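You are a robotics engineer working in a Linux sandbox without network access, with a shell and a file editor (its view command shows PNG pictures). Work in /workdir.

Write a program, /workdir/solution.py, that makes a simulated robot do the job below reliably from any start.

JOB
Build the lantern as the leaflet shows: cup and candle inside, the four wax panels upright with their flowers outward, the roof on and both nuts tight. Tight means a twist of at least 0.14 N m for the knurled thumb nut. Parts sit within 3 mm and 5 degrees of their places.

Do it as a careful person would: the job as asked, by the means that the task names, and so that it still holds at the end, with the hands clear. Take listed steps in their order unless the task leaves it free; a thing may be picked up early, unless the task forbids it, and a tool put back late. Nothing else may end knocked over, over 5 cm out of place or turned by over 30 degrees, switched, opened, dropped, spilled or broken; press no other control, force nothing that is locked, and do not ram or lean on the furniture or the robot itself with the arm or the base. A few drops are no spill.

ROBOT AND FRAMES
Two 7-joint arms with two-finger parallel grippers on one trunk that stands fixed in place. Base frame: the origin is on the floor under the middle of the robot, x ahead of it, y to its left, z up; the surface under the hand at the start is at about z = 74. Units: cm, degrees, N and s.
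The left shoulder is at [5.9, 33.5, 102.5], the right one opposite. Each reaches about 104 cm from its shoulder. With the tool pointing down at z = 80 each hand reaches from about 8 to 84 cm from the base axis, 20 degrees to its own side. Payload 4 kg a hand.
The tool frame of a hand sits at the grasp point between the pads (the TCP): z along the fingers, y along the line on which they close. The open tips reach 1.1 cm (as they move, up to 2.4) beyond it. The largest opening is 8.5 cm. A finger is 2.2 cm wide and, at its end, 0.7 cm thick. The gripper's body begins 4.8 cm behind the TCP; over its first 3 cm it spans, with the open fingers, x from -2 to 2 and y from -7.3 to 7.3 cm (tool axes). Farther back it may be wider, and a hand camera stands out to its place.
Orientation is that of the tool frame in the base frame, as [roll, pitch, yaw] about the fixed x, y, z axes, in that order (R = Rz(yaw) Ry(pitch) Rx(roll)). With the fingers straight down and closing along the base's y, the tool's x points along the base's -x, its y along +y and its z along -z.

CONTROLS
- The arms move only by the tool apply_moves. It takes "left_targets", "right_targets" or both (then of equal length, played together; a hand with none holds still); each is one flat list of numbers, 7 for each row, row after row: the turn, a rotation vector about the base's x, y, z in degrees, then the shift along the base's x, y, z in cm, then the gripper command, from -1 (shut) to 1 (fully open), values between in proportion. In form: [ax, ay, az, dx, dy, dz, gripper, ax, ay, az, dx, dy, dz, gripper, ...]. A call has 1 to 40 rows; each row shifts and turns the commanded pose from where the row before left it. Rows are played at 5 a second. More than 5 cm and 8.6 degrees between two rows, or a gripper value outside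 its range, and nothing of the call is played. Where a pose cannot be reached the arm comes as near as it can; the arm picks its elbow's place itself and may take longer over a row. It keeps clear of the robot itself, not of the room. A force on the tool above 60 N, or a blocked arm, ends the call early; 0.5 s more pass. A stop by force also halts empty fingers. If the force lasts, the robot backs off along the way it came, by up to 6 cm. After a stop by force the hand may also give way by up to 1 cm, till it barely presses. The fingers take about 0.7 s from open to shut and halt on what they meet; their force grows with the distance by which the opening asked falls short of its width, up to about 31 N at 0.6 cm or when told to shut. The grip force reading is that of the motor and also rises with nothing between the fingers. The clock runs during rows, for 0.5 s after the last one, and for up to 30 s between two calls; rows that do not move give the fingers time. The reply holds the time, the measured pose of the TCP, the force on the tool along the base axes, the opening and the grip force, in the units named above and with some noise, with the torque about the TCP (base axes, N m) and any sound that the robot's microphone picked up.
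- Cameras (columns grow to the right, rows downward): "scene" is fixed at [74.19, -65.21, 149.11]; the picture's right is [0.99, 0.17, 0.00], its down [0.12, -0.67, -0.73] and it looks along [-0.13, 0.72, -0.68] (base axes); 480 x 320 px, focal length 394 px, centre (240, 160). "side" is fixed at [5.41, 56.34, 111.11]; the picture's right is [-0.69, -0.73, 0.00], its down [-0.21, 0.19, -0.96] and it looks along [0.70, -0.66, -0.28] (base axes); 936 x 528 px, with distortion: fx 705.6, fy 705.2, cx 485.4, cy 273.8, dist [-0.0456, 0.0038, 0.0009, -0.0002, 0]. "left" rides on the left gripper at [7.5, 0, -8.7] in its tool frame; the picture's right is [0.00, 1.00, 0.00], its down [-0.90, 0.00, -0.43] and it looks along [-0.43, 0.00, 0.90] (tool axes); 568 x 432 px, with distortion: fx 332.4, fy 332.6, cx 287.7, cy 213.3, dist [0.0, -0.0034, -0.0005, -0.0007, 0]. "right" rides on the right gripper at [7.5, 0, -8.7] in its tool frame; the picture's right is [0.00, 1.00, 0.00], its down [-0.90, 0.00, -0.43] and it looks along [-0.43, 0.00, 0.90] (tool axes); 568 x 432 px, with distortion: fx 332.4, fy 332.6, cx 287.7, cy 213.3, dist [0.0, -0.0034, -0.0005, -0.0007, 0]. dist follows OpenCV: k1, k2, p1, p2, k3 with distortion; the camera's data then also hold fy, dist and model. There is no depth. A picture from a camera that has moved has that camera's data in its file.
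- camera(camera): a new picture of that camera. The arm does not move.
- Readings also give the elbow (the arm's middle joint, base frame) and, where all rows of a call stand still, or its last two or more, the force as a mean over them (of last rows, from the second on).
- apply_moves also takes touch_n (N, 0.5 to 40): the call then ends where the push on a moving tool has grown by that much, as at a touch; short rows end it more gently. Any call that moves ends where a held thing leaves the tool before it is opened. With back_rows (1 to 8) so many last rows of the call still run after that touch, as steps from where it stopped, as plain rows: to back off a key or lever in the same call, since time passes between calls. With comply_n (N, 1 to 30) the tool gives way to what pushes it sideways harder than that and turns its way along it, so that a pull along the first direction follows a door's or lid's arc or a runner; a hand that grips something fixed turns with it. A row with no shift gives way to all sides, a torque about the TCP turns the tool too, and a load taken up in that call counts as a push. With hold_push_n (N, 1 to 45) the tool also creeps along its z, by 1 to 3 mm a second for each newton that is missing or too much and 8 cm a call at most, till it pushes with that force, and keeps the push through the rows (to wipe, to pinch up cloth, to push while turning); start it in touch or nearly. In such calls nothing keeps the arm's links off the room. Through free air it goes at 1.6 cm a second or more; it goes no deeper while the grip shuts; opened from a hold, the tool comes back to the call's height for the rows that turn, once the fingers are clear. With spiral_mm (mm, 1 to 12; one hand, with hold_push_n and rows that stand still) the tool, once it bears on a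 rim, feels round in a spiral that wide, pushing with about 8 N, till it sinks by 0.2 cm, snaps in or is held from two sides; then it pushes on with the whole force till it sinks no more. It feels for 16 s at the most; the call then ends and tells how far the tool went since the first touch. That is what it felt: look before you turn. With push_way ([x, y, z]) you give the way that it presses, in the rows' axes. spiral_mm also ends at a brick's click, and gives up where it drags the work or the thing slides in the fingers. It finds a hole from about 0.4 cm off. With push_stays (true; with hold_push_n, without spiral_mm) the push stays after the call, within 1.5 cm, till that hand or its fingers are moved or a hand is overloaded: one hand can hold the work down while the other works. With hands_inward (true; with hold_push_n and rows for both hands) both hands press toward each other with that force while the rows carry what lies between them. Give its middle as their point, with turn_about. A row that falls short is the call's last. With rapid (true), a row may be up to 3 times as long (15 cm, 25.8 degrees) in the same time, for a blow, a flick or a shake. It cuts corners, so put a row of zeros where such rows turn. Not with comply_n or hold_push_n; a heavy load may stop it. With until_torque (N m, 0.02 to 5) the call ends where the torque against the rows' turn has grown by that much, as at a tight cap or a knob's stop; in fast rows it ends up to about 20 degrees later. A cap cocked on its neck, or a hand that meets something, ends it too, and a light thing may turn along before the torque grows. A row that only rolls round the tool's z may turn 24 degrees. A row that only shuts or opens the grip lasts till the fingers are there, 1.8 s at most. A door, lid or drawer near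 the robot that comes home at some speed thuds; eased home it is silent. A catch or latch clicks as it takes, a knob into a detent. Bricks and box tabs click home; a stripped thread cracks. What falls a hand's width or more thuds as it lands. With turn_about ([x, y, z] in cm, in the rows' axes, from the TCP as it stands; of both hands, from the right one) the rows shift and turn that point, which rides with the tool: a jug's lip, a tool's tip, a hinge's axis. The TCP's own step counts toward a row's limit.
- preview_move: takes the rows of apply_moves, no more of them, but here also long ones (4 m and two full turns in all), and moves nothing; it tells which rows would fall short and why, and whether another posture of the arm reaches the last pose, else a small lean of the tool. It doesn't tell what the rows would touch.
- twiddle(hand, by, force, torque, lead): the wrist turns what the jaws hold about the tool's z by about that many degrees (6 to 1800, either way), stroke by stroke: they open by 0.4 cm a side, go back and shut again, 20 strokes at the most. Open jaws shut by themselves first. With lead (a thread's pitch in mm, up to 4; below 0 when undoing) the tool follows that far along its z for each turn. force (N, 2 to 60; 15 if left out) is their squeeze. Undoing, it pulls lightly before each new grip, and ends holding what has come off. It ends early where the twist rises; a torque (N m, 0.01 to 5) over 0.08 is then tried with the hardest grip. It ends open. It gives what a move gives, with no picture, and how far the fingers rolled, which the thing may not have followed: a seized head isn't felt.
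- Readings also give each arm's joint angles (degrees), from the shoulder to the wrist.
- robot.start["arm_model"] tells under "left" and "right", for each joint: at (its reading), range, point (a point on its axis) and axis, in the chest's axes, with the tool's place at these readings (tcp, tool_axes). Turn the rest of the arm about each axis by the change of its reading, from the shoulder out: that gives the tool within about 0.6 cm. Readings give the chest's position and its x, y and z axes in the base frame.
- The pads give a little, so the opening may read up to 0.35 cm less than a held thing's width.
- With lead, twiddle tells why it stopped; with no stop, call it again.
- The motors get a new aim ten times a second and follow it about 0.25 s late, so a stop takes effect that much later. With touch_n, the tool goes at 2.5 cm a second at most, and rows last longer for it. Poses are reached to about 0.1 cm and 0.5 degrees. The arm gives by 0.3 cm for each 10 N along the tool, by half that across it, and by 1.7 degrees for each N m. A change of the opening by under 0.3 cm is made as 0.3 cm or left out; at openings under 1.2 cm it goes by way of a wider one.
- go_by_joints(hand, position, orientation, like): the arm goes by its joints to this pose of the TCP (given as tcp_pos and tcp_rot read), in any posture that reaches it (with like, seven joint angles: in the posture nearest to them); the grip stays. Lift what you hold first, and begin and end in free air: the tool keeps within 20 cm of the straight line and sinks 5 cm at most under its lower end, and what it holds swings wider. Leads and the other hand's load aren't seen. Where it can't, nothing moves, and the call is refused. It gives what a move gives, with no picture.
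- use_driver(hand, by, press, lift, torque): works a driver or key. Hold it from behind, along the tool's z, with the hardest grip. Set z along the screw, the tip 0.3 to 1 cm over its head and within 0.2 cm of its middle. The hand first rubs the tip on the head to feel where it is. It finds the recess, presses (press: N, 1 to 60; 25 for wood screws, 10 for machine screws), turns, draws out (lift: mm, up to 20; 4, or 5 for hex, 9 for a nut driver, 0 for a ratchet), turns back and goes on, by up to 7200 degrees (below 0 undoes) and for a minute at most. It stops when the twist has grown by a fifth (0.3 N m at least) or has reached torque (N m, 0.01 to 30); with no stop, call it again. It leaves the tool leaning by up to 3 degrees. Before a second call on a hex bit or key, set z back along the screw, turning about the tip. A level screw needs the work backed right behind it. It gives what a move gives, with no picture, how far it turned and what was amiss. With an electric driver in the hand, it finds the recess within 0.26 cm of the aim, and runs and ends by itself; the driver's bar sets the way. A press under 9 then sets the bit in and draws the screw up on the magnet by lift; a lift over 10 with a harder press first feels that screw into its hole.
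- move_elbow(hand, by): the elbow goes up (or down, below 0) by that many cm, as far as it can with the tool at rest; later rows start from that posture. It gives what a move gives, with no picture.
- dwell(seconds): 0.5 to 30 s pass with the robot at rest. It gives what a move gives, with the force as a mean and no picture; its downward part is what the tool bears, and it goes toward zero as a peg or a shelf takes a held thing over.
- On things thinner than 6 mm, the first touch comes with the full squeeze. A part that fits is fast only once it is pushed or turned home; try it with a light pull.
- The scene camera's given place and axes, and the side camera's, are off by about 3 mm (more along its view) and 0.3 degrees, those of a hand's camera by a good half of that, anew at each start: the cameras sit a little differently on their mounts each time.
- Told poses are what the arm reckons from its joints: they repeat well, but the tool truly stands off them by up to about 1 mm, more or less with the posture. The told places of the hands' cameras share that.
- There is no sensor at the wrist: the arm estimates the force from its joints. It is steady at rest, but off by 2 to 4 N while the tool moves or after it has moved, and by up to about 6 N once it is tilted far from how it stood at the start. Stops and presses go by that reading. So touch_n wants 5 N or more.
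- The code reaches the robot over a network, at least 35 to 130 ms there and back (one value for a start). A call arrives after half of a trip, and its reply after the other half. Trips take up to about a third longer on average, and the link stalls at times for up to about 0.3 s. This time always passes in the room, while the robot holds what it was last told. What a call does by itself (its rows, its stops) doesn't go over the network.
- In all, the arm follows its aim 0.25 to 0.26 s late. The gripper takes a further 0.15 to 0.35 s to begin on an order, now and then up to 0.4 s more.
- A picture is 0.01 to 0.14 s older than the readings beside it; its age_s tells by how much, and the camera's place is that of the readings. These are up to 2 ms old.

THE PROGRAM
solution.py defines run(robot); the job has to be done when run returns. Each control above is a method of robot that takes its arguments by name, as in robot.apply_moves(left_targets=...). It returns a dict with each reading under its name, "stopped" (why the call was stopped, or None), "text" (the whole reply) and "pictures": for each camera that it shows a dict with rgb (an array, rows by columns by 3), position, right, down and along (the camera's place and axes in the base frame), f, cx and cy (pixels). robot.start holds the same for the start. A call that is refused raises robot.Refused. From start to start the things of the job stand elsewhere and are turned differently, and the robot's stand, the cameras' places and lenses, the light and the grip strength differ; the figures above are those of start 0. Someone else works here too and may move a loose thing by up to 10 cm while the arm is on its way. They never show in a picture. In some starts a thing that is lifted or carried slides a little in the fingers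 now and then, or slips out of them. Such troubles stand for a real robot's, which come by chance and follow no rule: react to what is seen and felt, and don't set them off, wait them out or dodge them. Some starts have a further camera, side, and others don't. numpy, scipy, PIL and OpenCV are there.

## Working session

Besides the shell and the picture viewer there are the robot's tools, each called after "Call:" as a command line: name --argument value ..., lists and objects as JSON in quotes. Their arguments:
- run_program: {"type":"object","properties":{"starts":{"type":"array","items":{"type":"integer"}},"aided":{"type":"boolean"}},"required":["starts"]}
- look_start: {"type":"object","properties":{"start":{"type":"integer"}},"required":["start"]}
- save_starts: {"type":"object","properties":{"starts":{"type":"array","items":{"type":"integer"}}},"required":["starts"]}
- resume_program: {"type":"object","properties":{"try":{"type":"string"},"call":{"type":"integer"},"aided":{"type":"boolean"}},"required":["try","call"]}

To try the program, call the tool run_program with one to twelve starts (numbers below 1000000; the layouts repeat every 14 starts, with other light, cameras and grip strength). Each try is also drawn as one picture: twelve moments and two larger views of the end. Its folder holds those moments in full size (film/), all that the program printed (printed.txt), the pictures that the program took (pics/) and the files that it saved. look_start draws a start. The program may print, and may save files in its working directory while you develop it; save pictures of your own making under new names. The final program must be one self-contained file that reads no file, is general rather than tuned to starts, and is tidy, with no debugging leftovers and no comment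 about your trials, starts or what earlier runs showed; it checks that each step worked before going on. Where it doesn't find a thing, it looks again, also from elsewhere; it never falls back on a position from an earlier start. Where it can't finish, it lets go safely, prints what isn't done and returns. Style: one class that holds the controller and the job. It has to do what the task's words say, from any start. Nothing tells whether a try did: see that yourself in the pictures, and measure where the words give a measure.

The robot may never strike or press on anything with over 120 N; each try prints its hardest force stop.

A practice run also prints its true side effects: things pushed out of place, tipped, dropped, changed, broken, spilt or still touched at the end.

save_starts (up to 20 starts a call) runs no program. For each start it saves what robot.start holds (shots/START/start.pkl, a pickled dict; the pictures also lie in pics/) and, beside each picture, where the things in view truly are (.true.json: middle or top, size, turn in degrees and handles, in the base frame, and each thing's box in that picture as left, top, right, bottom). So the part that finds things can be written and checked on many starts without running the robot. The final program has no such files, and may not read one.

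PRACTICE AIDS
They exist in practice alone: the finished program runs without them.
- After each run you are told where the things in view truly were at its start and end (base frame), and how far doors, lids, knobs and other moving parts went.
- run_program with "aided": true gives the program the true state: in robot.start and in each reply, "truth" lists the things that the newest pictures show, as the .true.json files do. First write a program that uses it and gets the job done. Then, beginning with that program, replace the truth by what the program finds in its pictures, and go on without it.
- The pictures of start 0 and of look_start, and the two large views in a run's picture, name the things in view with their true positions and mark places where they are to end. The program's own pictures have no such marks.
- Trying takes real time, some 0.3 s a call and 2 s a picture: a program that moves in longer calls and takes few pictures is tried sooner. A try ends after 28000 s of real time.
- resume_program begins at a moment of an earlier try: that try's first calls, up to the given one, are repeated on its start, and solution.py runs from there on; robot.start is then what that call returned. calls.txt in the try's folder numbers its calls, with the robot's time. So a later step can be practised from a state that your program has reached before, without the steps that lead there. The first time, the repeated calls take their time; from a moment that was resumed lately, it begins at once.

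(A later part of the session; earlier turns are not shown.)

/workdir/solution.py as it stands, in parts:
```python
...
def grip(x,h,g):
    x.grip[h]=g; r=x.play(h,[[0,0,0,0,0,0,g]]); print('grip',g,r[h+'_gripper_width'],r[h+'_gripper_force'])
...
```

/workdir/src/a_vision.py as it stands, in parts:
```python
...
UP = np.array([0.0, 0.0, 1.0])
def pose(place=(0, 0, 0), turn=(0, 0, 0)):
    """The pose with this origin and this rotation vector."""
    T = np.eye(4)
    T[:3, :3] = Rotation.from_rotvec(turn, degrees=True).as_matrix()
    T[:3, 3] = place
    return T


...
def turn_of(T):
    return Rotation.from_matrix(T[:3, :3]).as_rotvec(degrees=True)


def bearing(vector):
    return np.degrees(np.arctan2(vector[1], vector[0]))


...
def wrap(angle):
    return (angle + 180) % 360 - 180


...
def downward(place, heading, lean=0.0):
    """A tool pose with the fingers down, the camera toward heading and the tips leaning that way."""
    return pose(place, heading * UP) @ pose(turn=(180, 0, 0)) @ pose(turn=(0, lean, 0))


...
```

```bash
cd /workdir && cat > dev/exp_survey.py <<'E'

import pickle
class C:
    def __init__(s, robot):
        s.robot=robot; s.state=dict(robot.start); s.grip={'left':1.0,'right':1.0}; s.log=[]
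        s.shoulder={h:np.array(robot.start['chest position'])+robot.start['arm_model'][h]['point'][1] for h in s.grip}
        for h in s.grip: s.log.append((h,'start',{k:v for k,v in s.state.items() if k!='pictures'},robot.start['pictures'][h]))
    def tool(s,h):
        T=pose(s.state[h+'_tcp_pos']); T[:3,:3]=Rotation.from_euler('xyz',s.state[h+'_tcp_rot'],degrees=True).as_matrix(); return T
    def spin(s,h,T): return wrap(bearing(T[:3,0])-bearing(T[:3,3]-s.shoulder[h]))
    def go(s,h,goal):
        start=s.tool(h); j=s.state[h+'_joint angles'][6]*(1 if h=='right' else -1)
        now=j+wrap(s.spin(h,start)-j)
        swing=s.spin(h,goal)-now+wrap(bearing(goal[:3,3]-s.shoulder[h])-bearing(start[:3,3]-s.shoulder[h]))
        rest=turn_of(pose(turn=-swing*UP)@goal@inv(start)); shift=goal[:3,3]-start[:3,3]
        n=int(np.ceil(max(norm(shift)/4.5,(abs(swing)+norm(rest))/8,1)))
        Ts=[pose(turn=k/n*swing*UP)@pose(turn=k/n*rest) for k in range(n+1)]
        rows=[[*turn_of(b@inv(a)),*(shift/n),s.grip[h]] for a,b in zip(Ts,Ts[1:])]
        for i in range(0,n,40):
            r=s.robot.apply_moves(**{h+'_targets':[float(x) for q in rows[i:i+40] for x in q]}); s.state.update(r)
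        T=s.tool(h)
        print(h,np.round(goal[:3,3],1),np.round(T[:3,3]-goal[:3,3],2),np.round(turn_of(T@inv(goal)),1),'spin',round(s.spin(h,T)),s.state[h+'_joint angles'],s.state['stopped'],s.state['clock'])
    def snap(s,h,n):
        r=s.robot.camera(camera=h); s.log.append((h,n,{**{k:v for k,v in s.state.items() if k!='pictures'},'truth':r.get('truth')},r['pictures'][h]))
def run(robot):
    c=C(robot)
    order=sorted(['left','right'],key=lambda h:abs(c.tool(h)[1,3]))
    def park(h): c.go(h,downward((36,38 if h=='left' else -38,106),c.spin(h,c.tool(h))*0+(-10 if h=='left' else 10),10))
    for h in order:
        T=c.tool(h); T[:3,3]=(38,36 if h=='left' else -36,108); c.go(h,T)
    for h in order: park(h)
    for h,pts in (('left',[(47,20),(72,12)]),('right',[(50,-14),(79,-14)])):
        for p in pts:
            az=bearing(np.array(p)-c.shoulder[h][:2])
            c.go(h,downward((*p,106),az,25.5)); c.snap(h,'survey')
        park(h)
    pickle.dump(c.log,open('log.pkl','wb'))
E
cat src/a_vision.py dev/exp_survey.py > solution.py
```

```text
(no output)
```

Call:
run_program --starts '[0,1,2,3,4,5,6,7,8,9,10,11]' --aided true

```text
start 0: the program ran to its end; ended at 48 s after 16 calls; force stops 0; side effects: none; picture: runs/006_start0/film.png
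truly, at the start (base frame, cm): lantern frame middle [67.8, 8.7, 79.0], turned -160.0 degrees; candle cup middle [64.6, -17.5, 75.1], turned 61.0 degrees; votive candle middle [71.1, -21.2, 76.7], turned -114.0 degrees; flower wax panel middle [51.1, 16.0, 78.2], turned -40.0 degrees; flower wax panel middle [54.1, 19.6, 78.2], turned -40.0 degrees; flower wax panel middle [57.2, 23.3, 78.2], turned -40.0 degrees; flower wax panel middle [60.3, 27.0, 78.2], turned -40.0 degrees; lantern roof middle [83.4, -9.5, 76.3], turned -53.0 degrees; knurled thumb nut middle [59.7, -4.6, 74.8], turned 74.0 degrees; knurled thumb nut middle [79.6, 0.6, 74.8], turned -45.0 degrees; slotted panel block middle [55.7, 21.5, 75.0], turned -40.0 degrees; lantern leaflet middle [80.9, 29.8, 87.3], turned -40.0 degrees
truly, at the end (base frame, cm): lantern frame middle [67.8, 8.7, 79.0], turned -160.0 degrees; candle cup middle [64.6, -17.5, 75.1], turned 61.0 degrees; votive candle middle [71.1, -21.2, 76.7], turned -114.0 degrees; flower wax panel middle [51.1, 16.0, 78.2], turned -40.0 degrees; flower wax panel middle [54.1, 19.6, 78.2], turned -40.0 degrees; flower wax panel middle [57.2, 23.3, 78.2], turned -40.0 degrees; flower wax panel middle [60.3, 27.0, 78.2], turned -40.0 degrees; lantern roof middle [83.4, -9.5, 76.3], turned -53.0 degrees; knurled thumb nut middle [59.7, -4.6, 74.8], turned 74.0 degrees; knurled thumb nut middle [79.6, 0.6, 74.8], turned -45.0 degrees; slotted panel block middle [55.7, 21.5, 75.0], turned -40.0 degrees
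right [ 38. -36. 108.] [-0.14 -0.07  0.14] [ 0.1 -0.2  0. ] spin -176 [4.2, 1.0, 10.2, 99.0, -0.2, 79.8, -174.1] None 10.2
left [ 38.  36. 108.] [-0.15 -0.11 -0.02] [0.2 0.  0.3] spin 176 [0.8, 1.1, 6.3, 99.2, 0.0, 79.6, -174.7] None 20.4
right [ 36. -38. 106.] [ 0.14 -0.09  0.11] [ 0.1 -0.3  0. ] spin 19 [6.3, -7.8, 17.5, 111.6, -1.4, 66.3, 21.7] None 26.2
left [ 36.  38. 106.] [-0.06 -0.1  -0.07] [ 0.2 -0.  -0.1] spin -18 [2.8, -7.7, 13.9, 111.8, -1.7, 66.2, 21.7] None 32.0
left [ 47.  20. 106.] [-0.03 -0.05 -0.11] [ 0.   0.4 -0.1] spin 0 [14.4, 0.5, -2.7, 109.3, -0.7, 45.2, 1.5] None 33.5
left [ 72.  12. 106.] [0.02 0.08 0.12] [-0.4 -0.5  0.2] spin 0 [16.6, 35.4, -1.5, 59.8, 0.8, 58.7, -0.2] None 35.8
left [ 36.  38. 106.] [ 0.04  0.02 -0.04] [ 0.1  0.2 -0.1] spin -19 [-4.9, -7.0, 7.6, 111.3, -3.0, 66.6, 23.6] None 38.6
right [ 50. -14. 106.] [-0.03 -0.09 -0.04] [ 0.1 -0.2 -0.1] spin 0 [21.6, 6.6, -1.4, 102.8, -0.3, 44.9, 1.1] None 41.4
right [ 79. -14. 106.] [0.   0.08 0.15] [-0.1  0.2  0.2] spin 0 [15.3, 47.2, 2.8, 37.1, -2.7, 70.4, 1.7] None 44.3
right [ 36. -38. 106.] [ 0.04 -0.04  0.  ] [ 0.3  0.1 -0. ] spin 18 [-1.6, -7.2, 10.9, 111.4, -2.9, 66.5, 23.4] None 48.0

start 1: the program ran to its end; ended at 51 s after 16 calls; force stops 0; side effects: none; picture: runs/006_start1/film.png
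truly, at the start (base frame, cm): lantern frame middle [70.0, 4.1, 79.0], turned 109.0 degrees; candle cup middle [67.8, -17.2, 75.1], turned -165.0 degrees; votive candle middle [73.5, -12.5, 76.7], turned -127.0 degrees; flower wax panel middle [45.8, 6.6, 78.2], turned -37.0 degrees; flower wax panel middle [48.7, 10.5, 78.2], turned -37.0 degrees; flower wax panel middle [51.6, 14.3, 78.2], turned -37.0 degrees; flower wax panel middle [54.5, 18.1, 78.2], turned -37.0 degrees; lantern roof middle [88.5, -16.5, 76.3], turned 117.0 degrees; knurled thumb nut middle [76.2, -20.4, 74.8], turned -16.0 degrees; knurled thumb nut middle [51.5, -10.4, 74.8], turned -89.0 degrees; slotted panel block middle [50.2, 12.4, 75.0], turned -37.0 degrees
truly, at the end (base frame, cm): lantern frame middle [70.0, 4.1, 79.0], turned 109.0 degrees; candle cup middle [67.8, -17.2, 75.1], turned -165.0 degrees; votive candle middle [73.5, -12.5, 76.7], turned -127.0 degrees; flower wax panel middle [45.8, 6.6, 78.2], turned -37.0 degrees; flower wax panel middle [48.7, 10.5, 78.2], turned -37.0 degrees; flower wax panel middle [51.6, 14.3, 78.2], turned -37.0 degrees; flower wax panel middle [54.5, 18.1, 78.2], turned -37.0 degrees; lantern roof middle [88.5, -16.5, 76.3], turned 117.0 degrees; knurled thumb nut middle [76.2, -20.4, 74.8], turned -16.0 degrees; knurled thumb nut middle [51.5, -10.4, 74.8], turned -89.0 degrees; slotted panel block middle [50.2, 12.4, 75.0], turned -37.0 degrees
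left [ 38.  36. 108.] [0.14 0.13 0.18] [0.1 0.1 0.5] spin 176 [-22.4, 2.5, -17.4, 97.5, 0.8, 80.2, -175.6] None 10.4
right [ 38. -36. 108.] [ 0.14 -0.21  0.19] [-0.1  0.  -0.3] spin -176 [-13.8, 2.0, -8.3, 97.9, 0.3, 80.0, -174.8] None 20.9
left [ 36.  38. 106.] [0.02 0.02 0.11] [ 0.1 -0.  -0.1] spin -19 [-27.2, -6.7, -11.6, 110.7, -6.1, 67.0, 27.6] None 26.8
right [ 36. -38. 106.] [ 0.07 -0.05 -0.11] [-0.2 -0.1  0.3] spin 19 [-18.8, -6.7, -4.4, 111.3, -5.0, 66.3, 26.4] None 32.6
left [ 47.  20. 106.] [ 0.08  0.11 -0.04] [-0.1 -0.1 -0.1] spin 0 [-12.5, 1.1, -29.5, 109.0, -0.2, 44.5, 1.3] None 35.1
left [ 72.  12. 106.] [-0.02 -0.02  0.11] [ 0.3 -0.1 -0. ] spin 0 [5.9, 38.1, -25.5, 58.3, 20.3, 61.5, -10.8] None 37.8
left [ 36.  38. 106.] [ 0.03 -0.09 -0.04] [-0.2  0.1  0.2] spin -18 [-34.3, -6.6, -17.9, 110.7, -7.1, 67.0, 28.5] None 41.2
right [ 50. -14. 106.] [-0.07 -0.13  0.  ] [0.  0.2 0. ] spin 0 [1.7, 7.9, -24.1, 101.8, 5.1, 45.7, -3.8] None 44.0
right [ 79. -14. 106.] [-0.03  0.08  0.11] [ 0.1 -0.2 -0.2] spin 0 [9.9, 47.7, -15.0, 37.8, 13.0, 69.7, -4.7] None 46.9
right [ 36. -38. 106.] [ 0.07  0.06 -0.16] [0.1 0.1 0.1] spin 19 [-25.3, -6.5, -10.1, 111.0, -6.0, 66.6, 27.3] None 50.7

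start 2: the program ran to its end; ended at 47 s after 16 calls; force stops 0; side effects: none; picture: runs/006_start2/film.png
truly, at the start (base frame, cm): lantern frame middle [56.0, 0.9, 79.0], turned 135.0 degrees; candle cup middle [62.3, 18.0, 75.1], turned 93.0 degrees; votive candle middle [54.0, -15.1, 76.7], turned 150.0 degrees; flower wax panel middle [39.8, 2.4, 78.2], turned -39.0 degrees; flower wax panel middle [42.8, 6.2, 78.2], turned -39.0 degrees; flower wax panel middle [45.8, 9.9, 78.2], turned -39.0 degrees; flower wax panel middle [48.8, 13.7, 78.2], turned -39.0 degrees; lantern roof middle [70.8, -4.2, 76.3], turned -139.0 degrees; knurled thumb nut middle [59.5, 26.9, 74.8], turned 136.0 degrees; knurled thumb nut middle [65.1, 5.2, 74.8], turned 59.0 degrees; slotted panel block middle [44.3, 8.0, 75.0], turned -39.0 degrees
truly, at the end (base frame, cm): lantern frame middle [56.0, 0.9, 79.0], turned 135.0 degrees; candle cup middle [62.3, 18.0, 75.1], turned 93.0 degrees; votive candle middle [54.0, -15.1, 76.7], turned 150.0 degrees; flower wax panel middle [39.8, 2.4, 78.2], turned -39.0 degrees; flower wax panel middle [42.8, 6.2, 78.2], turned -39.0 degrees; flower wax panel middle [45.8, 9.9, 78.2], turned -39.0 degrees; flower wax panel middle [48.8, 13.7, 78.2], turned -39.0 degrees; lantern roof middle [70.8, -4.2, 76.3], turned -139.0 degrees; knurled thumb nut middle [59.5, 26.9, 74.8], turned 136.0 degrees; knurled thumb nut middle [65.1, 5.2, 74.8], turned 59.0 degrees; slotted panel block middle [44.3, 8.0, 75.0], turned -39.0 degrees
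right [ 38. -36. 108.] [-0.03 -0.08 -0.24] [ 0.1 -0.2  0. ] spin -175 [5.5, 1.3, 11.8, 99.4, -0.4, 79.3, -173.7] None 10.1
left [ 38.  36. 108.] [-0.12  0.13  0.13] [-0.  0. -0.] spin 174 [123.3, -0.2, 132.6, 99.9, 0.1, 79.8, -170.9] None 20.2
right [ 36. -38. 106.] [-0.09  0.14 -0.07] [ 0.1 -0.1  0. ] spin 18 [7.8, -8.0, 18.5, 112.0, -1.2, 66.2, 21.0] None 26.0
left [ 36.  38. 106.] [ 0.07 -0.04  0.09] [-0.1  0.1  0.2] spin -20 [130.1, 9.0, 153.9, 111.7, -10.2, 68.5, 36.7] None 31.7
left [ 47.  20. 106.] [-0.04 -0.09 -0.07] [ 0.2 -0.1  0.4] spin 0 [135.3, 2.7, 123.2, 111.2, -5.6, 45.0, 7.4] None 33.3
left [ 72.  12. 106.] [0.08 0.03 0.02] [-0.5  0.3 -0.5] spin 0 [175.1, -41.0, 135.5, 60.0, 33.8, 63.8, -16.2] None 35.2
left [ 36.  38. 106.] [-0.13  0.04 -0.02] [ 0.2 -0.5  0.3] spin -20 [116.5, 12.0, 144.3, 112.8, -14.1, 68.9, 41.8] None 38.0
right [ 50. -14. 106.] [ 0.02 -0.11  0.11] [ 0.1 -0.1  0. ] spin 0 [22.6, 6.6, -0.1, 102.5, -0.8, 45.4, 1.7] None 40.7
right [ 79. -14. 106.] [-0.04  0.11 -0.08] [ 0.1 -0.2 -0. ] spin 0 [16.3, 46.7, 5.7, 38.7, -5.3, 69.1, 2.4] None 43.5
right [ 36. -38. 106.] [-0.07  0.03  0.05] [-0.2 -0.   0.2] spin 19 [0.2, -7.5, 11.8, 111.5, -2.2, 66.6, 22.6] None 46.5

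start 3: the program ran to its end; ended at 38 s after 15 calls; force stops 0; side effects: none; picture: runs/006_start3/film.png
truly, at the start (base frame, cm): lantern frame middle [60.0, 0.0, 79.0], turned -58.0 degrees; candle cup middle [71.6, -29.1, 75.1], turned -77.0 degrees; votive candle middle [71.2, 5.1, 76.7], turned 126.0 degrees; flower wax panel middle [49.4, 10.0, 78.2], turned -28.0 degrees; flower wax panel middle [51.7, 14.3, 78.2], turned -28.0 degrees; flower wax panel middle [53.9, 18.5, 78.2], turned -28.0 degrees; flower wax panel middle [56.2, 22.8, 78.2], turned -28.0 degrees; lantern roof middle [79.3, -13.1, 76.3], turned 161.0 degrees; knurled thumb nut middle [34.5, 4.5, 74.8], turned 148.0 degrees; knurled thumb nut middle [46.3, -6.6, 74.8], turned -38.0 degrees; slotted panel block middle [52.8, 16.4, 75.0], turned -28.0 degrees; lantern leaflet middle [84.0, 20.3, 87.3], turned -50.0 degrees
truly, at the end (base frame, cm): lantern frame middle [60.0, 0.0, 79.0], turned -58.0 degrees; candle cup middle [71.6, -29.1, 75.1], turned -77.0 degrees; votive candle middle [71.2, 5.1, 76.7], turned 126.0 degrees; flower wax panel middle [49.4, 10.0, 78.2], turned -28.0 degrees; flower wax panel middle [51.7, 14.3, 78.2], turned -28.0 degrees; flower wax panel middle [53.9, 18.5, 78.2], turned -28.0 degrees; flower wax panel middle [56.2, 22.8, 78.2], turned -28.0 degrees; lantern roof middle [79.3, -13.1, 76.3], turned 161.0 degrees; knurled thumb nut middle [34.5, 4.5, 74.8], turned 148.0 degrees; knurled thumb nut middle [46.3, -6.6, 74.8], turned -38.0 degrees; slotted panel block middle [52.8, 16.4, 75.0], turned -28.0 degrees
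right [ 38. -36. 108.] [-0.04 -0.26 -0.18] [-0.1 -0.3 -0.2] spin -175 [21.4, 0.8, 28.1, 99.9, -0.4, 79.1, -173.5] None 10.3
left [ 38.  36. 108.] [-0.02 -0.05 -0.05] [-0.1 -0.2 -0. ] spin 175 [64.7, -0.4, 71.2, 100.5, 0.3, 79.3, -173.3] None 11.8
right [ 36. -38. 106.] [-0.12  0.   -0.05] [-0.1 -0.1  0.2] spin 19 [35.0, -11.3, 40.2, 112.5, 5.1, 66.4, 13.7] None 17.6
left [ 36.  38. 106.] [-0.08  0.1  -0.12] [0.2 0.1 0. ] spin -19 [84.0, -34.3, 58.3, 112.8, 32.6, 78.2, -22.7] None 23.3
left [ 47.  20. 106.] [-0.01 -0.1   0.02] [ 0.  -0.   0.3] spin 0 [113.0, -18.6, 78.0, 111.1, 31.6, 50.8, -29.1] None 24.9
left [ 72.  12. 106.] [ 0.03 -0.02 -0.06] [-0.2 -0.  -0. ] spin 0 [169.3, -46.7, 116.2, 60.7, 51.1, 69.6, -24.5] None 26.9
left [ 36.  38. 106.] [0.   0.02 0.07] [-0.3 -0.5 -0.2] spin -19 [79.2, -31.0, 58.4, 112.7, 29.0, 75.1, -17.4] None 29.6
right [ 50. -14. 106.] [ 0.   -0.05  0.02] [ 0.3  0.  -0.3] spin 0 [44.4, 6.5, 24.4, 103.2, -5.8, 45.5, 6.0] None 32.3
right [ 79. -14. 106.] [-0.08  0.07 -0.01] [-0.2 -0.   0.3] spin 0 [22.8, 47.6, 26.9, 38.8, -23.6, 71.3, 9.5] None 35.1
right [ 36. -38. 106.] [ 0.05 -0.05  0.03] [-0.2 -0.1 -0. ] spin 19 [29.0, -10.1, 35.7, 112.2, 3.4, 66.3, 15.7] None 38.1

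start 4: the program ran to its end; ended at 47 s after 16 calls; force stops 0; side effects: none; picture: runs/006_start4/film.png
truly, at the start (base frame, cm): lantern frame middle [66.9, 6.8, 79.0], turned 128.0 degrees; candle cup middle [66.1, -8.4, 75.1], turned 90.0 degrees; votive candle middle [74.9, -3.0, 76.7], turned 21.0 degrees; flower wax panel middle [46.4, 14.0, 78.2], turned -48.0 degrees; flower wax panel middle [50.0, 17.3, 78.2], turned -48.0 degrees; flower wax panel middle [53.5, 20.5, 78.2], turned -48.0 degrees; flower wax panel middle [57.1, 23.7, 78.2], turned -48.0 degrees; lantern roof middle [91.1, -4.8, 76.3], turned 160.0 degrees; knurled thumb nut middle [72.1, -22.2, 74.8], turned 72.0 degrees; knurled thumb nut middle [54.2, 5.1, 74.8], turned 155.0 degrees; slotted panel block middle [51.8, 18.9, 75.0], turned -48.0 degrees
truly, at the end (base frame, cm): lantern frame middle [66.9, 6.8, 79.0], turned 128.0 degrees; candle cup middle [66.1, -8.4, 75.1], turned 90.0 degrees; votive candle middle [74.9, -3.0, 76.7], turned 21.0 degrees; flower wax panel middle [46.4, 14.0, 78.2], turned -48.0 degrees; flower wax panel middle [50.0, 17.3, 78.2], turned -48.0 degrees; flower wax panel middle [53.5, 20.5, 78.2], turned -48.0 degrees; flower wax panel middle [57.1, 23.7, 78.2], turned -48.0 degrees; lantern roof middle [91.1, -4.8, 76.3], turned 160.0 degrees; knurled thumb nut middle [72.1, -22.2, 74.8], turned 72.0 degrees; knurled thumb nut middle [54.2, 5.1, 74.8], turned 155.0 degrees; slotted panel block middle [51.8, 18.9, 75.0], turned -48.0 degrees
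right [ 38. -36. 108.] [0.06 0.08 0.06] [-0.  -0.2  0.1] spin -176 [15.6, 1.0, 21.7, 99.2, -0.4, 79.6, -173.9] None 10.2
left [ 38.  36. 108.] [-0.1   0.22 -0.2 ] [-0.  -0.1  0.1] spin 175 [-11.0, 1.6, -5.1, 99.1, 0.1, 79.1, -174.2] None 20.4
right [ 36. -38. 106.] [ 0.12  0.03 -0.01] [ 0.  -0.2 -0.3] spin 18 [22.7, -9.2, 30.8, 112.0, 1.7, 66.2, 17.4] None 26.0
left [ 36.  38. 106.] [-0.09 -0.09  0.  ] [-0.  -0.2  0.1] spin -18 [-13.3, -7.2, 0.4, 111.5, -4.4, 66.4, 25.0] None 31.5
left [ 47.  20. 106.] [0.02 0.1  0.04] [-0.2  0.3  0.2] spin 0 [0.1, 0.7, -16.9, 108.9, -0.6, 45.1, 1.1] None 33.8
left [ 72.  12. 106.] [ 0.02 -0.05  0.08] [ 0.3 -0.1 -0. ] spin 0 [11.3, 36.6, -13.4, 58.6, 10.8, 60.2, -5.7] None 36.3
left [ 36.  38. 106.] [-0.04  0.06 -0.05] [-0.1 -0.2  0.1] spin -19 [-20.6, -6.9, -5.6, 111.2, -5.5, 66.5, 26.7] None 39.1
right [ 50. -14. 106.] [-0.06 -0.06  0.08] [-0.4 -0.2 -0. ] spin 0 [34.9, 6.3, 13.2, 102.9, -2.6, 45.5, 3.4] None 41.8
right [ 79. -14. 106.] [-0.02  0.   -0.02] [0.3 0.4 0.2] spin 0 [19.3, 47.4, 16.8, 37.7, -15.5, 71.0, 6.4] None 44.0
right [ 36. -38. 106.] [-0.1  -0.07 -0.01] [-0.  -0.5 -0. ] spin 19 [13.7, -8.9, 23.5, 112.4, 0.1, 65.8, 19.9] None 46.9

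start 5: the program ran to its end; ended at 48 s after 16 calls; force stops 0; side effects: none; picture: runs/006_start5/film.png
truly, at the start (base frame, cm): lantern frame middle [58.8, -5.4, 79.0], turned 166.0 degrees; candle cup middle [74.8, -13.4, 75.1], turned -21.0 degrees; votive candle middle [81.3, -10.0, 76.7], turned 125.0 degrees; flower wax panel middle [42.1, 5.1, 78.2], turned -62.0 degrees; flower wax panel middle [46.4, 7.4, 78.2], turned -62.0 degrees; flower wax panel middle [50.6, 9.6, 78.2], turned -62.0 degrees; flower wax panel middle [54.9, 11.8, 78.2], turned -62.0 degrees; lantern roof middle [70.9, -33.4, 76.3], turned -38.0 degrees; knurled thumb nut middle [57.7, -21.9, 74.8], turned 84.0 degrees; knurled thumb nut middle [36.5, -2.3, 74.8], turned 171.0 degrees; slotted panel block middle [48.5, 8.5, 75.0], turned -62.0 degrees; lantern leaflet middle [86.3, 10.6, 87.3], turned -41.0 degrees
truly, at the end (base frame, cm): lantern frame middle [58.8, -5.4, 79.0], turned 166.0 degrees; candle cup middle [74.8, -13.4, 75.1], turned -21.0 degrees; votive candle middle [81.3, -10.0, 76.7], turned 125.0 degrees; flower wax panel middle [42.1, 5.1, 78.2], turned -62.0 degrees; flower wax panel middle [46.4, 7.4, 78.2], turned -62.0 degrees; flower wax panel middle [50.6, 9.6, 78.2], turned -62.0 degrees; flower wax panel middle [54.9, 11.8, 78.2], turned -62.0 degrees; lantern roof middle [70.9, -33.4, 76.3], turned -38.0 degrees; knurled thumb nut middle [57.7, -21.9, 74.8], turned 84.0 degrees; knurled thumb nut middle [36.5, -2.3, 74.8], turned 171.0 degrees; slotted panel block middle [48.5, 8.5, 75.0], turned -62.0 degrees
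left [ 38.  36. 108.] [-0.14 -0.01 -0.1 ] [-0.2 -0.   0.1] spin 176 [3.9, 1.3, 10.0, 99.2, -0.4, 79.5, -173.9] None 10.2
right [ 38. -36. 108.] [ 0.09 -0.16  0.22] [-0.1  0.   0.1] spin -175 [-13.3, 1.9, -7.8, 97.9, 0.3, 80.1, -174.5] None 20.4
left [ 36.  38. 106.] [-0.1  -0.05 -0.11] [-0.  -0.1 -0.2] spin -19 [5.9, -7.9, 16.9, 112.1, -1.5, 66.1, 21.7] None 26.0
right [ 36. -38. 106.] [0.01 0.06 0.16] [-0.1  0.2  0.2] spin 19 [-17.5, -6.8, -3.5, 110.7, -4.6, 67.1, 25.6] None 31.8
left [ 47.  20. 106.] [-0.08  0.08 -0.03] [-0.1  0.5 -0.2] spin 0 [17.1, 0.2, 0.5, 109.4, -1.4, 45.3, 2.5] None 34.1
left [ 72.  12. 106.] [ 0.1  -0.09  0.05] [-0.  -0.3  0.1] spin 0 [18.2, 35.8, 1.3, 59.1, -1.2, 59.3, 1.1] None 36.7
left [ 36.  38. 106.] [ 0.   -0.01  0.07] [ 0.1  0.1 -0.1] spin -19 [-1.8, -7.3, 10.2, 111.4, -2.5, 66.5, 22.9] None 40.2
right [ 50. -14. 106.] [ 0.02 -0.08 -0.01] [ 0.2 -0.2 -0.1] spin 0 [2.6, 7.7, -22.9, 102.2, 4.6, 44.9, -3.4] None 42.9
right [ 79. -14. 106.] [-0.05 -0.03 -0.08] [0.1 0.1 0.4] spin 0 [9.9, 47.9, -14.2, 37.6, 11.9, 70.0, -3.4] None 45.1
right [ 36. -38. 106.] [ 0.08 -0.01  0.12] [-0.1 -0.2 -0.4] spin 18 [-24.0, -6.9, -8.9, 110.9, -5.6, 66.7, 26.4] None 48.1

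start 6: the program ran to its end; ended at 48 s after 16 calls; force stops 0; side effects: none; picture: runs/006_start6/film.png
truly, at the start (base frame, cm): lantern frame middle [59.8, 3.0, 79.0], turned -142.0 degrees; candle cup middle [70.6, -33.9, 75.1], turned 144.0 degrees; votive candle middle [55.1, -9.6, 76.7], turned 21.0 degrees; flower wax panel middle [46.4, 7.8, 78.2], turned -37.0 degrees; flower wax panel middle [49.3, 11.7, 78.2], turned -37.0 degrees; flower wax panel middle [52.2, 15.5, 78.2], turned -37.0 degrees; flower wax panel middle [55.0, 19.4, 78.2], turned -37.0 degrees; lantern roof middle [74.1, -11.3, 76.3], turned -90.0 degrees; knurled thumb nut middle [52.6, -15.1, 74.8], turned -120.0 degrees; knurled thumb nut middle [66.5, -23.7, 74.8], turned -75.0 degrees; slotted panel block middle [50.7, 13.6, 75.0], turned -37.0 degrees; lantern leaflet middle [78.9, 19.3, 87.3], turned -45.0 degrees
truly, at the end (base frame, cm): lantern frame middle [59.8, 3.0, 79.0], turned -142.0 degrees; candle cup middle [70.6, -33.9, 75.1], turned 144.0 degrees; votive candle middle [55.1, -9.6, 76.7], turned 21.0 degrees; flower wax panel middle [46.4, 7.8, 78.2], turned -37.0 degrees; flower wax panel middle [49.3, 11.7, 78.2], turned -37.0 degrees; flower wax panel middle [52.2, 15.5, 78.2], turned -37.0 degrees; flower wax panel middle [55.0, 19.4, 78.2], turned -37.0 degrees; lantern roof middle [74.1, -11.3, 76.3], turned -90.0 degrees; knurled thumb nut middle [52.6, -15.1, 74.8], turned -120.0 degrees; knurled thumb nut middle [66.5, -23.7, 74.8], turned -75.0 degrees; slotted panel block middle [50.7, 13.6, 75.0], turned -37.0 degrees
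right [ 38. -36. 108.] [-0.15  0.12 -0.23] [-0.1 -0.1 -0.4] spin -176 [2.5, 1.2, 8.0, 99.4, -0.1, 79.3, -174.9] None 10.3
left [ 38.  36. 108.] [-0.13 -0.2  -0.17] [-0.1 -0.   0.2] spin 176 [2.3, 1.3, 8.0, 99.3, -0.4, 79.5, -174.4] None 20.6
right [ 36. -38. 106.] [0.05 0.04 0.01] [-0.1 -0.   0.3] spin 19 [4.1, -7.5, 15.3, 111.6, -1.7, 66.4, 22.0] None 26.4
left [ 36.  38. 106.] [0.03 0.1  0.02] [ 0.1 -0.  -0.3] spin -19 [4.0, -7.6, 15.5, 111.6, -1.7, 66.4, 22.3] None 32.1
left [ 47.  20. 106.] [-0.02 -0.04  0.  ] [-0.   0.2  0.3] spin 0 [15.8, 0.3, -1.4, 109.4, -0.5, 45.0, 1.0] None 33.7
left [ 72.  12. 106.] [ 0.02  0.04 -0.1 ] [-0.1  0.1 -0. ] spin 0 [17.1, 36.0, -0.5, 58.9, -0.1, 59.8, 0.7] None 35.5
left [ 36.  38. 106.] [0.08 0.04 0.06] [-0.1 -0.5 -0.1] spin -19 [-4.0, -7.4, 8.7, 111.6, -3.2, 66.1, 23.9] None 38.9
right [ 50. -14. 106.] [ 0.03 -0.14  0.  ] [ 0.2  0.1 -0.1] spin 0 [19.5, 6.8, -3.4, 102.4, -0.4, 45.4, 1.2] None 41.7
right [ 79. -14. 106.] [-0.04  0.11  0.14] [-0.2 -0.4 -0. ] spin 0 [15.1, 46.7, 1.4, 38.3, -1.1, 69.2, 0.9] None 44.5
right [ 36. -38. 106.] [ 0.05  0.06 -0.18] [-0.2  0.3  0.3] spin 19 [-2.8, -7.0, 9.3, 111.5, -2.6, 66.4, 23.3] None 48.2

start 7: the program ran to its end; ended at 47 s after 16 calls; force stops 0; side effects: none; picture: runs/006_start7/film.png
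truly, at the start (base frame, cm): lantern frame middle [73.3, 15.5, 79.0], turned 173.0 degrees; candle cup middle [61.2, -9.4, 75.1], turned 131.0 degrees; votive candle middle [56.1, 6.5, 76.7], turned 137.0 degrees; flower wax panel middle [47.2, 15.6, 78.2], turned -55.0 degrees; flower wax panel middle [51.1, 18.4, 78.2], turned -55.0 degrees; flower wax panel middle [55.1, 21.2, 78.2], turned -55.0 degrees; flower wax panel middle [59.0, 23.9, 78.2], turned -55.0 degrees; lantern roof middle [86.8, -3.5, 76.3], turned -44.0 degrees; knurled thumb nut middle [92.3, 4.7, 74.8], turned -58.0 degrees; knurled thumb nut middle [69.5, -4.5, 74.8], turned 137.0 degrees; slotted panel block middle [53.1, 19.8, 75.0], turned -55.0 degrees
truly, at the end (base frame, cm): lantern frame middle [73.3, 15.5, 79.0], turned 173.0 degrees; candle cup middle [61.2, -9.4, 75.1], turned 131.0 degrees; votive candle middle [56.1, 6.5, 76.7], turned 137.0 degrees; flower wax panel middle [47.2, 15.6, 78.2], turned -55.0 degrees; flower wax panel middle [51.1, 18.4, 78.2], turned -55.0 degrees; flower wax panel middle [55.1, 21.2, 78.2], turned -55.0 degrees; flower wax panel middle [59.0, 23.9, 78.2], turned -55.0 degrees; lantern roof middle [86.8, -3.5, 76.3], turned -44.0 degrees; knurled thumb nut middle [92.3, 4.7, 74.8], turned -58.0 degrees; knurled thumb nut middle [69.5, -4.5, 74.8], turned 137.0 degrees; slotted panel block middle [53.1, 19.8, 75.0], turned -55.0 degrees
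right [ 38. -36. 108.] [-0.07 -0.01 -0.03] [-0.1 -0.2 -0.1] spin -176 [18.1, 0.8, 24.2, 99.5, -0.2, 79.5, -174.0] None 10.2
left [ 38.  36. 108.] [ 0.13 -0.13  0.22] [ 0.1 -0.2  0.3] spin 174 [117.7, -0.4, 125.9, 99.6, 0.4, 79.9, -172.2] None 20.3
right [ 36. -38. 106.] [-0.09 -0.01 -0.06] [-0.2 -0.1  0.3] spin 19 [24.0, -9.5, 31.7, 112.3, 2.3, 66.2, 17.3] None 26.1
left [ 36.  38. 106.] [ 0.09 -0.02  0.16] [-0.1 -0.2 -0.1] spin -20 [128.9, 9.4, 153.4, 111.9, -10.9, 68.5, 37.9] None 31.8
left [ 47.  20. 106.] [-0.13 -0.06 -0.01] [0.4 0.1 0.3] spin 0 [134.0, 2.9, 121.9, 111.0, -5.6, 45.4, 7.5] None 33.4
left [ 72.  12. 106.] [ 0.05 -0.03 -0.07] [-0.3  0.3 -0.1] spin 0 [175.2, -41.2, 135.1, 59.8, 34.6, 64.2, -17.0] None 35.3
left [ 36.  38. 106.] [-0.01  0.03  0.06] [ 0.1 -0.8 -0.3] spin -21 [115.1, 12.3, 143.6, 112.9, -14.9, 69.0, 43.2] None 38.1
right [ 50. -14. 106.] [ 0.04 -0.15  0.08] [0.  0.1 0. ] spin 0 [35.4, 6.5, 14.5, 102.7, -4.0, 45.7, 4.8] None 40.9
right [ 79. -14. 106.] [-0.01  0.13 -0.08] [0.1 0.  0.2] spin 0 [19.9, 47.2, 17.6, 38.4, -15.8, 70.3, 6.6] None 43.7
right [ 36. -38. 106.] [-0.06  0.01  0.07] [-0.3 -0.2 -0.1] spin 19 [15.1, -8.8, 24.3, 112.1, 0.6, 66.2, 19.0] None 46.7

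start 8: the program ran to its end; ended at 48 s after 16 calls; force stops 0; side effects: none; picture: runs/006_start8/film.png
truly, at the start (base frame, cm): lantern frame middle [66.2, 1.8, 79.0], turned 83.0 degrees; candle cup middle [41.9, 6.2, 75.1], turned 57.0 degrees; votive candle middle [72.1, -22.9, 76.7], turned -30.0 degrees; flower wax panel middle [45.3, 15.9, 78.2], turned -43.0 degrees; flower wax panel middle [48.5, 19.4, 78.2], turned -43.0 degrees; flower wax panel middle [51.8, 22.9, 78.2], turned -43.0 degrees; flower wax panel middle [55.1, 26.4, 78.2], turned -43.0 degrees; lantern roof middle [84.1, -4.1, 76.3], turned -153.0 degrees; knurled thumb nut middle [71.8, 13.6, 74.8], turned -114.0 degrees; knurled thumb nut middle [60.6, 12.0, 74.8], turned 73.0 degrees; slotted panel block middle [50.2, 21.2, 75.0], turned -43.0 degrees; lantern leaflet middle [88.8, 24.3, 87.3], turned -48.0 degrees
truly, at the end (base frame, cm): lantern frame middle [66.2, 1.8, 79.0], turned 83.0 degrees; candle cup middle [41.9, 6.2, 75.1], turned 57.0 degrees; votive candle middle [72.1, -22.9, 76.7], turned -30.0 degrees; flower wax panel middle [45.3, 15.9, 78.2], turned -43.0 degrees; flower wax panel middle [48.5, 19.4, 78.2], turned -43.0 degrees; flower wax panel middle [51.8, 22.9, 78.2], turned -43.0 degrees; flower wax panel middle [55.1, 26.4, 78.2], turned -43.0 degrees; lantern roof middle [84.1, -4.1, 76.3], turned -153.0 degrees; knurled thumb nut middle [71.8, 13.6, 74.8], turned -114.0 degrees; knurled thumb nut middle [60.6, 12.0, 74.8], turned 73.0 degrees; slotted panel block middle [50.2, 21.2, 75.0], turned -43.0 degrees
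right [ 38. -36. 108.] [ 0.08 -0.19  0.09] [ 0.   0.1 -0.1] spin -175 [13.4, 1.2, 19.9, 98.9, -0.4, 79.9, -173.5] None 10.2
left [ 38.  36. 108.] [-0.15  0.18  0.11] [ 0.1 -0.3 -0.1] spin 175 [-0.1, 1.1, 5.9, 99.0, 0.0, 79.7, -173.9] None 20.2
right [ 36. -38. 106.] [0.14 0.14 0.13] [-0.3 -0.1 -0.1] spin 18 [20.9, -9.0, 28.9, 111.8, 1.7, 66.4, 17.5] None 25.9
left [ 36.  38. 106.] [ 0.12 -0.03  0.04] [ 0.  -0.3  0. ] spin -18 [1.9, -7.6, 13.5, 111.6, -2.1, 66.2, 22.2] None 31.6
left [ 47.  20. 106.] [-0.02  0.04 -0.1 ] [-0.2  0.2  0.1] spin 0 [13.6, 0.3, -3.2, 109.6, -1.0, 44.7, 1.6] None 33.3
left [ 72.  12. 106.] [0.03 0.11 0.17] [ 0.3 -0.1  0. ] spin 0 [16.5, 35.8, -2.0, 58.8, 1.5, 59.9, -0.2] None 35.9
left [ 36.  38. 106.] [ 0.09 -0.15 -0.17] [ 0.  -0.   0.1] spin -18 [-5.3, -7.1, 7.0, 111.6, -3.2, 66.1, 23.2] None 39.2
right [ 50. -14. 106.] [-0.01  0.03 -0.05] [-0.1  0.3 -0.2] spin 0 [33.4, 6.7, 11.7, 102.6, -2.9, 45.7, 3.3] None 41.2
right [ 79. -14. 106.] [-0.05  0.    0.16] [ 0.1 -0.3  0.1] spin 0 [19.4, 46.7, 15.8, 38.8, -14.2, 69.8, 6.0] None 44.0
right [ 36. -38. 106.] [ 0.14  0.02 -0.07] [ 0.2 -0.2  0.2] spin 19 [12.1, -8.1, 22.5, 111.9, -0.7, 66.1, 20.9] None 47.6

start 9: the program ran to its end; ended at 46 s after 16 calls; force stops 0; side effects: none; picture: runs/006_start9/film.png
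truly, at the start (base frame, cm): lantern frame middle [61.0, -22.5, 79.0], turned -133.0 degrees; candle cup middle [59.9, -6.6, 75.1], turned 62.0 degrees; votive candle middle [63.1, 6.4, 76.7], turned 1.0 degrees; flower wax panel middle [39.1, 11.1, 78.2], turned -73.0 degrees; flower wax panel middle [43.7, 12.5, 78.2], turned -73.0 degrees; flower wax panel middle [48.3, 13.8, 78.2], turned -73.0 degrees; flower wax panel middle [52.9, 15.2, 78.2], turned -73.0 degrees; lantern roof middle [74.9, -14.1, 76.3], turned -110.0 degrees; knurled thumb nut middle [64.9, -0.5, 74.8], turned 128.0 degrees; knurled thumb nut middle [54.4, -3.7, 74.8], turned 168.0 degrees; slotted panel block middle [46.0, 13.2, 75.0], turned -73.0 degrees; lantern leaflet middle [80.1, 18.0, 87.3], turned -39.0 degrees
truly, at the end (base frame, cm): lantern frame middle [61.0, -22.5, 79.0], turned -133.0 degrees; candle cup middle [59.9, -6.6, 75.1], turned 62.0 degrees; votive candle middle [63.1, 6.4, 76.7], turned 1.0 degrees; flower wax panel middle [39.1, 11.1, 78.2], turned -73.0 degrees; flower wax panel middle [43.7, 12.5, 78.2], turned -73.0 degrees; flower wax panel middle [48.3, 13.8, 78.2], turned -73.0 degrees; flower wax panel middle [52.9, 15.2, 78.2], turned -73.0 degrees; lantern roof middle [74.9, -14.1, 76.3], turned -110.0 degrees; knurled thumb nut middle [64.9, -0.5, 74.8], turned 128.0 degrees; knurled thumb nut middle [54.4, -3.7, 74.8], turned 168.0 degrees; slotted panel block middle [46.0, 13.2, 75.0], turned -73.0 degrees
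left [ 38.  36. 108.] [-0.03 -0.09 -0.1 ] [-0.1 -0.1  0.2] spin 176 [12.9, 1.1, 19.0, 99.4, -0.5, 79.4, -174.0] None 10.4
right [ 38. -36. 108.] [-0.13 -0.23  0.18] [-0.  -0.3 -0.4] spin -176 [-2.6, 1.1, 3.6, 98.8, -0.2, 79.8, -174.2] None 20.9
left [ 36.  38. 106.] [-0.07  0.    0.05] [-0.4 -0.3 -0.3] spin -19 [18.9, -9.1, 28.2, 112.2, 0.6, 66.2, 19.3] None 26.7
right [ 36. -38. 106.] [0.09 0.04 0.12] [-0.  -0.4  0.3] spin 19 [-0.3, -7.6, 11.7, 111.5, -2.6, 66.3, 23.1] None 32.5
left [ 47.  20. 106.] [-0.03 -0.08 -0.09] [0.2 0.4 0.3] spin 0 [28.8, 0.1, 11.5, 109.5, -0.4, 45.3, 1.0] None 34.1
left [ 72.  12. 106.] [0.   0.08 0.  ] [-0.1 -0.1  0. ] spin 0 [23.8, 35.8, 13.3, 59.6, -10.7, 60.0, 6.6] None 36.2
left [ 36.  38. 106.] [-0.07 -0.01  0.07] [ 0.1 -0.4 -0.3] spin -19 [10.8, -8.5, 20.9, 112.1, -0.4, 66.1, 20.6] None 39.1
right [ 50. -14. 106.] [-0.02  0.05 -0.06] [-0.2  0.4 -0.3] spin 0 [16.7, 7.2, -7.3, 101.9, 1.4, 45.9, -0.9] None 41.1
right [ 79. -14. 106.] [ 0.06 -0.15 -0.03] [0.  0.  0.3] spin 0 [13.5, 47.1, -2.0, 37.8, 1.2, 69.6, 0.6] None 43.3
right [ 36. -38. 106.] [-0.04  0.01  0.05] [ 0.2 -0.4  0. ] spin 18 [-8.5, -7.3, 4.9, 111.6, -4.0, 66.3, 24.7] None 46.4

start 10: the program ran to its end; ended at 40 s after 15 calls; force stops 0; side effects: none; picture: runs/006_start10/film.png
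truly, at the start (base frame, cm): lantern frame middle [69.5, 10.2, 79.0], turned -56.0 degrees; candle cup middle [63.2, -0.3, 75.1], turned 58.0 degrees; votive candle middle [72.3, -19.8, 76.7], turned -61.0 degrees; flower wax panel middle [51.7, 19.2, 78.2], turned -58.0 degrees; flower wax panel middle [55.8, 21.8, 78.2], turned -58.0 degrees; flower wax panel middle [59.8, 24.3, 78.2], turned -58.0 degrees; flower wax panel middle [63.9, 26.9, 78.2], turned -58.0 degrees; lantern roof middle [87.9, -5.8, 76.3], turned -56.0 degrees; knurled thumb nut middle [49.1, 1.6, 74.8], turned -13.0 degrees; knurled thumb nut middle [81.3, 4.2, 74.8], turned -36.0 degrees; slotted panel block middle [57.8, 23.0, 75.0], turned -58.0 degrees; lantern leaflet middle [86.7, 27.8, 87.3], turned -52.0 degrees
truly, at the end (base frame, cm): lantern frame middle [69.5, 10.2, 79.0], turned -56.0 degrees; candle cup middle [63.2, -0.3, 75.1], turned 58.0 degrees; votive candle middle [72.3, -19.8, 76.7], turned -61.0 degrees; flower wax panel middle [51.7, 19.2, 78.2], turned -58.0 degrees; flower wax panel middle [55.8, 21.8, 78.2], turned -58.0 degrees; flower wax panel middle [59.8, 24.3, 78.2], turned -58.0 degrees; flower wax panel middle [63.9, 26.9, 78.2], turned -58.0 degrees; lantern roof middle [87.9, -5.8, 76.3], turned -56.0 degrees; knurled thumb nut middle [49.1, 1.6, 74.8], turned -13.0 degrees; knurled thumb nut middle [81.3, 4.2, 74.8], turned -36.0 degrees; slotted panel block middle [57.8, 23.0, 75.0], turned -58.0 degrees
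right [ 38. -36. 108.] [-0.24  0.16 -0.02] [-0.  -0.3 -0.1] spin -176 [0.1, 0.9, 5.6, 99.4, -0.1, 79.4, -174.5] None 10.2
left [ 38.  36. 108.] [-0.02  0.    0.05] [-0.1 -0.3 -0. ] spin 175 [38.7, 0.4, 45.5, 99.9, -0.5, 79.6, -173.1] None 11.8
right [ 36. -38. 106.] [-0.04  0.11 -0.1 ] [ 0.  -0.1 -0.1] spin 18 [2.2, -7.7, 13.6, 112.0, -2.0, 66.1, 22.1] None 17.6
left [ 36.  38. 106.] [0.03 0.03 0.02] [-0.1  0.  -0. ] spin -19 [52.8, -15.4, 52.1, 112.4, 11.3, 67.5, 6.0] None 23.2
left [ 47.  20. 106.] [ 0.   -0.02  0.04] [0.5 0.1 0.2] spin 0 [59.1, -1.0, 41.4, 110.3, 1.2, 45.3, -0.1] None 24.9
left [ 72.  12. 106.] [ 0.    0.   -0.03] [ 0.1  0.2 -0.1] spin 0 [35.9, 38.8, 40.0, 60.0, -31.4, 64.3, 18.0] None 26.8
left [ 36.  38. 106.] [-0.01 -0.04 -0.06] [-0.3 -0.6  0.1] spin -18 [44.4, -13.6, 46.8, 112.9, 8.1, 66.2, 9.8] None 30.2
right [ 50. -14. 106.] [-0.05 -0.07 -0.02] [ 0.1  0.  -0. ] spin 0 [18.1, 6.8, -5.3, 102.5, 0.3, 45.3, 0.5] None 33.0
right [ 79. -14. 106.] [-0.09  0.12  0.06] [ 0.1 -0.2  0.2] spin 0 [14.4, 46.8, -0.2, 38.3, -0.2, 69.2, 0.7] None 36.0
right [ 36. -38. 106.] [ 0.16  0.06 -0.09] [0.1 0.  0.2] spin 19 [-6.5, -6.9, 6.3, 111.3, -3.5, 66.3, 24.1] None 39.7

start 11: the program ran to its end; ended at 47 s after 16 calls; force stops 0; side effects: none; picture: runs/006_start11/film.png
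truly, at the start (base frame, cm): lantern frame middle [67.7, 5.3, 79.0], turned -129.0 degrees; candle cup middle [80.1, -8.3, 75.1], turned 64.0 degrees; votive candle middle [57.6, -13.8, 76.7], turned 85.0 degrees; flower wax panel middle [40.2, -1.7, 78.2], turned -36.0 degrees; flower wax panel middle [43.0, 2.2, 78.2], turned -36.0 degrees; flower wax panel middle [45.9, 6.0, 78.2], turned -36.0 degrees; flower wax panel middle [48.7, 9.9, 78.2], turned -36.0 degrees; lantern roof middle [72.3, -28.7, 76.3], turned -138.0 degrees; knurled thumb nut middle [56.6, -6.3, 74.8], turned 98.0 degrees; knurled thumb nut middle [69.2, -8.1, 74.8], turned -153.0 degrees; slotted panel block middle [44.5, 4.1, 75.0], turned -36.0 degrees; lantern leaflet middle [77.1, 25.7, 87.3], turned -51.0 degrees
truly, at the end (base frame, cm): lantern frame middle [67.7, 5.3, 79.0], turned -129.0 degrees; candle cup middle [80.1, -8.3, 75.1], turned 64.0 degrees; votive candle middle [57.6, -13.8, 76.7], turned 85.0 degrees; flower wax panel middle [40.2, -1.7, 78.2], turned -36.0 degrees; flower wax panel middle [43.0, 2.2, 78.2], turned -36.0 degrees; flower wax panel middle [45.9, 6.0, 78.2], turned -36.0 degrees; flower wax panel middle [48.7, 9.9, 78.2], turned -36.0 degrees; lantern roof middle [72.3, -28.7, 76.3], turned -138.0 degrees; knurled thumb nut middle [56.6, -6.3, 74.8], turned 98.0 degrees; knurled thumb nut middle [69.2, -8.1, 74.8], turned -153.0 degrees
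left [ 38.  36. 108.] [-0.13  0.19 -0.2 ] [ 0.1 -0.1  0.1] spin 175 [0.1, 1.3, 6.3, 99.3, -0.2, 79.3, -173.9] None 10.3
right [ 38. -36. 108.] [-0.19 -0.06 -0.04] [-0.  -0.1  0. ] spin -176 [-11.7, 1.5, -6.2, 98.9, 0.1, 79.5, -174.6] None 20.6
left [ 36.  38. 106.] [-0.08 -0.14  0.01] [0.  0.1 0.1] spin -18 [2.6, -7.6, 13.8, 111.7, -1.9, 66.5, 21.7] None 26.3
right [ 36. -38. 106.] [ 0.04 -0.06 -0.11] [-0.3 -0.1 -0.1] spin 19 [-16.1, -6.8, -2.2, 111.3, -4.4, 66.3, 25.4] None 31.9
left [ 47.  20. 106.] [-0.05  0.    0.  ] [-0.1 -0.2 -0.1] spin 0 [14.1, 0.1, -2.9, 109.8, -0.9, 44.5, 1.8] None 33.7
left [ 72.  12. 106.] [0.11 0.04 0.03] [ 0.1  0.2 -0.3] spin 0 [16.4, 36.2, -1.8, 58.3, 0.8, 60.3, 0.4] None 35.7
left [ 36.  38. 106.] [-0.08  0.05  0.06] [ 0.1 -0.4  0.1] spin -19 [-4.7, -7.6, 7.8, 111.7, -3.0, 66.1, 23.4] None 38.6
right [ 50. -14. 106.] [ 0.03 -0.09  0.02] [0.4 0.1 0.2] spin 0 [3.6, 7.7, -21.5, 102.0, 3.8, 45.2, -2.5] None 41.5
right [ 79. -14. 106.] [ 0.    0.03 -0.02] [-0.3  0.2  0.3] spin 0 [10.7, 48.1, -12.9, 36.7, 11.3, 70.7, -3.4] None 43.7
right [ 36. -38. 106.] [-0.09 -0.05  0.06] [ 0.1 -0.7 -0.4] spin 18 [-20.6, -7.4, -5.4, 111.6, -5.7, 66.2, 26.6] None 46.8
```

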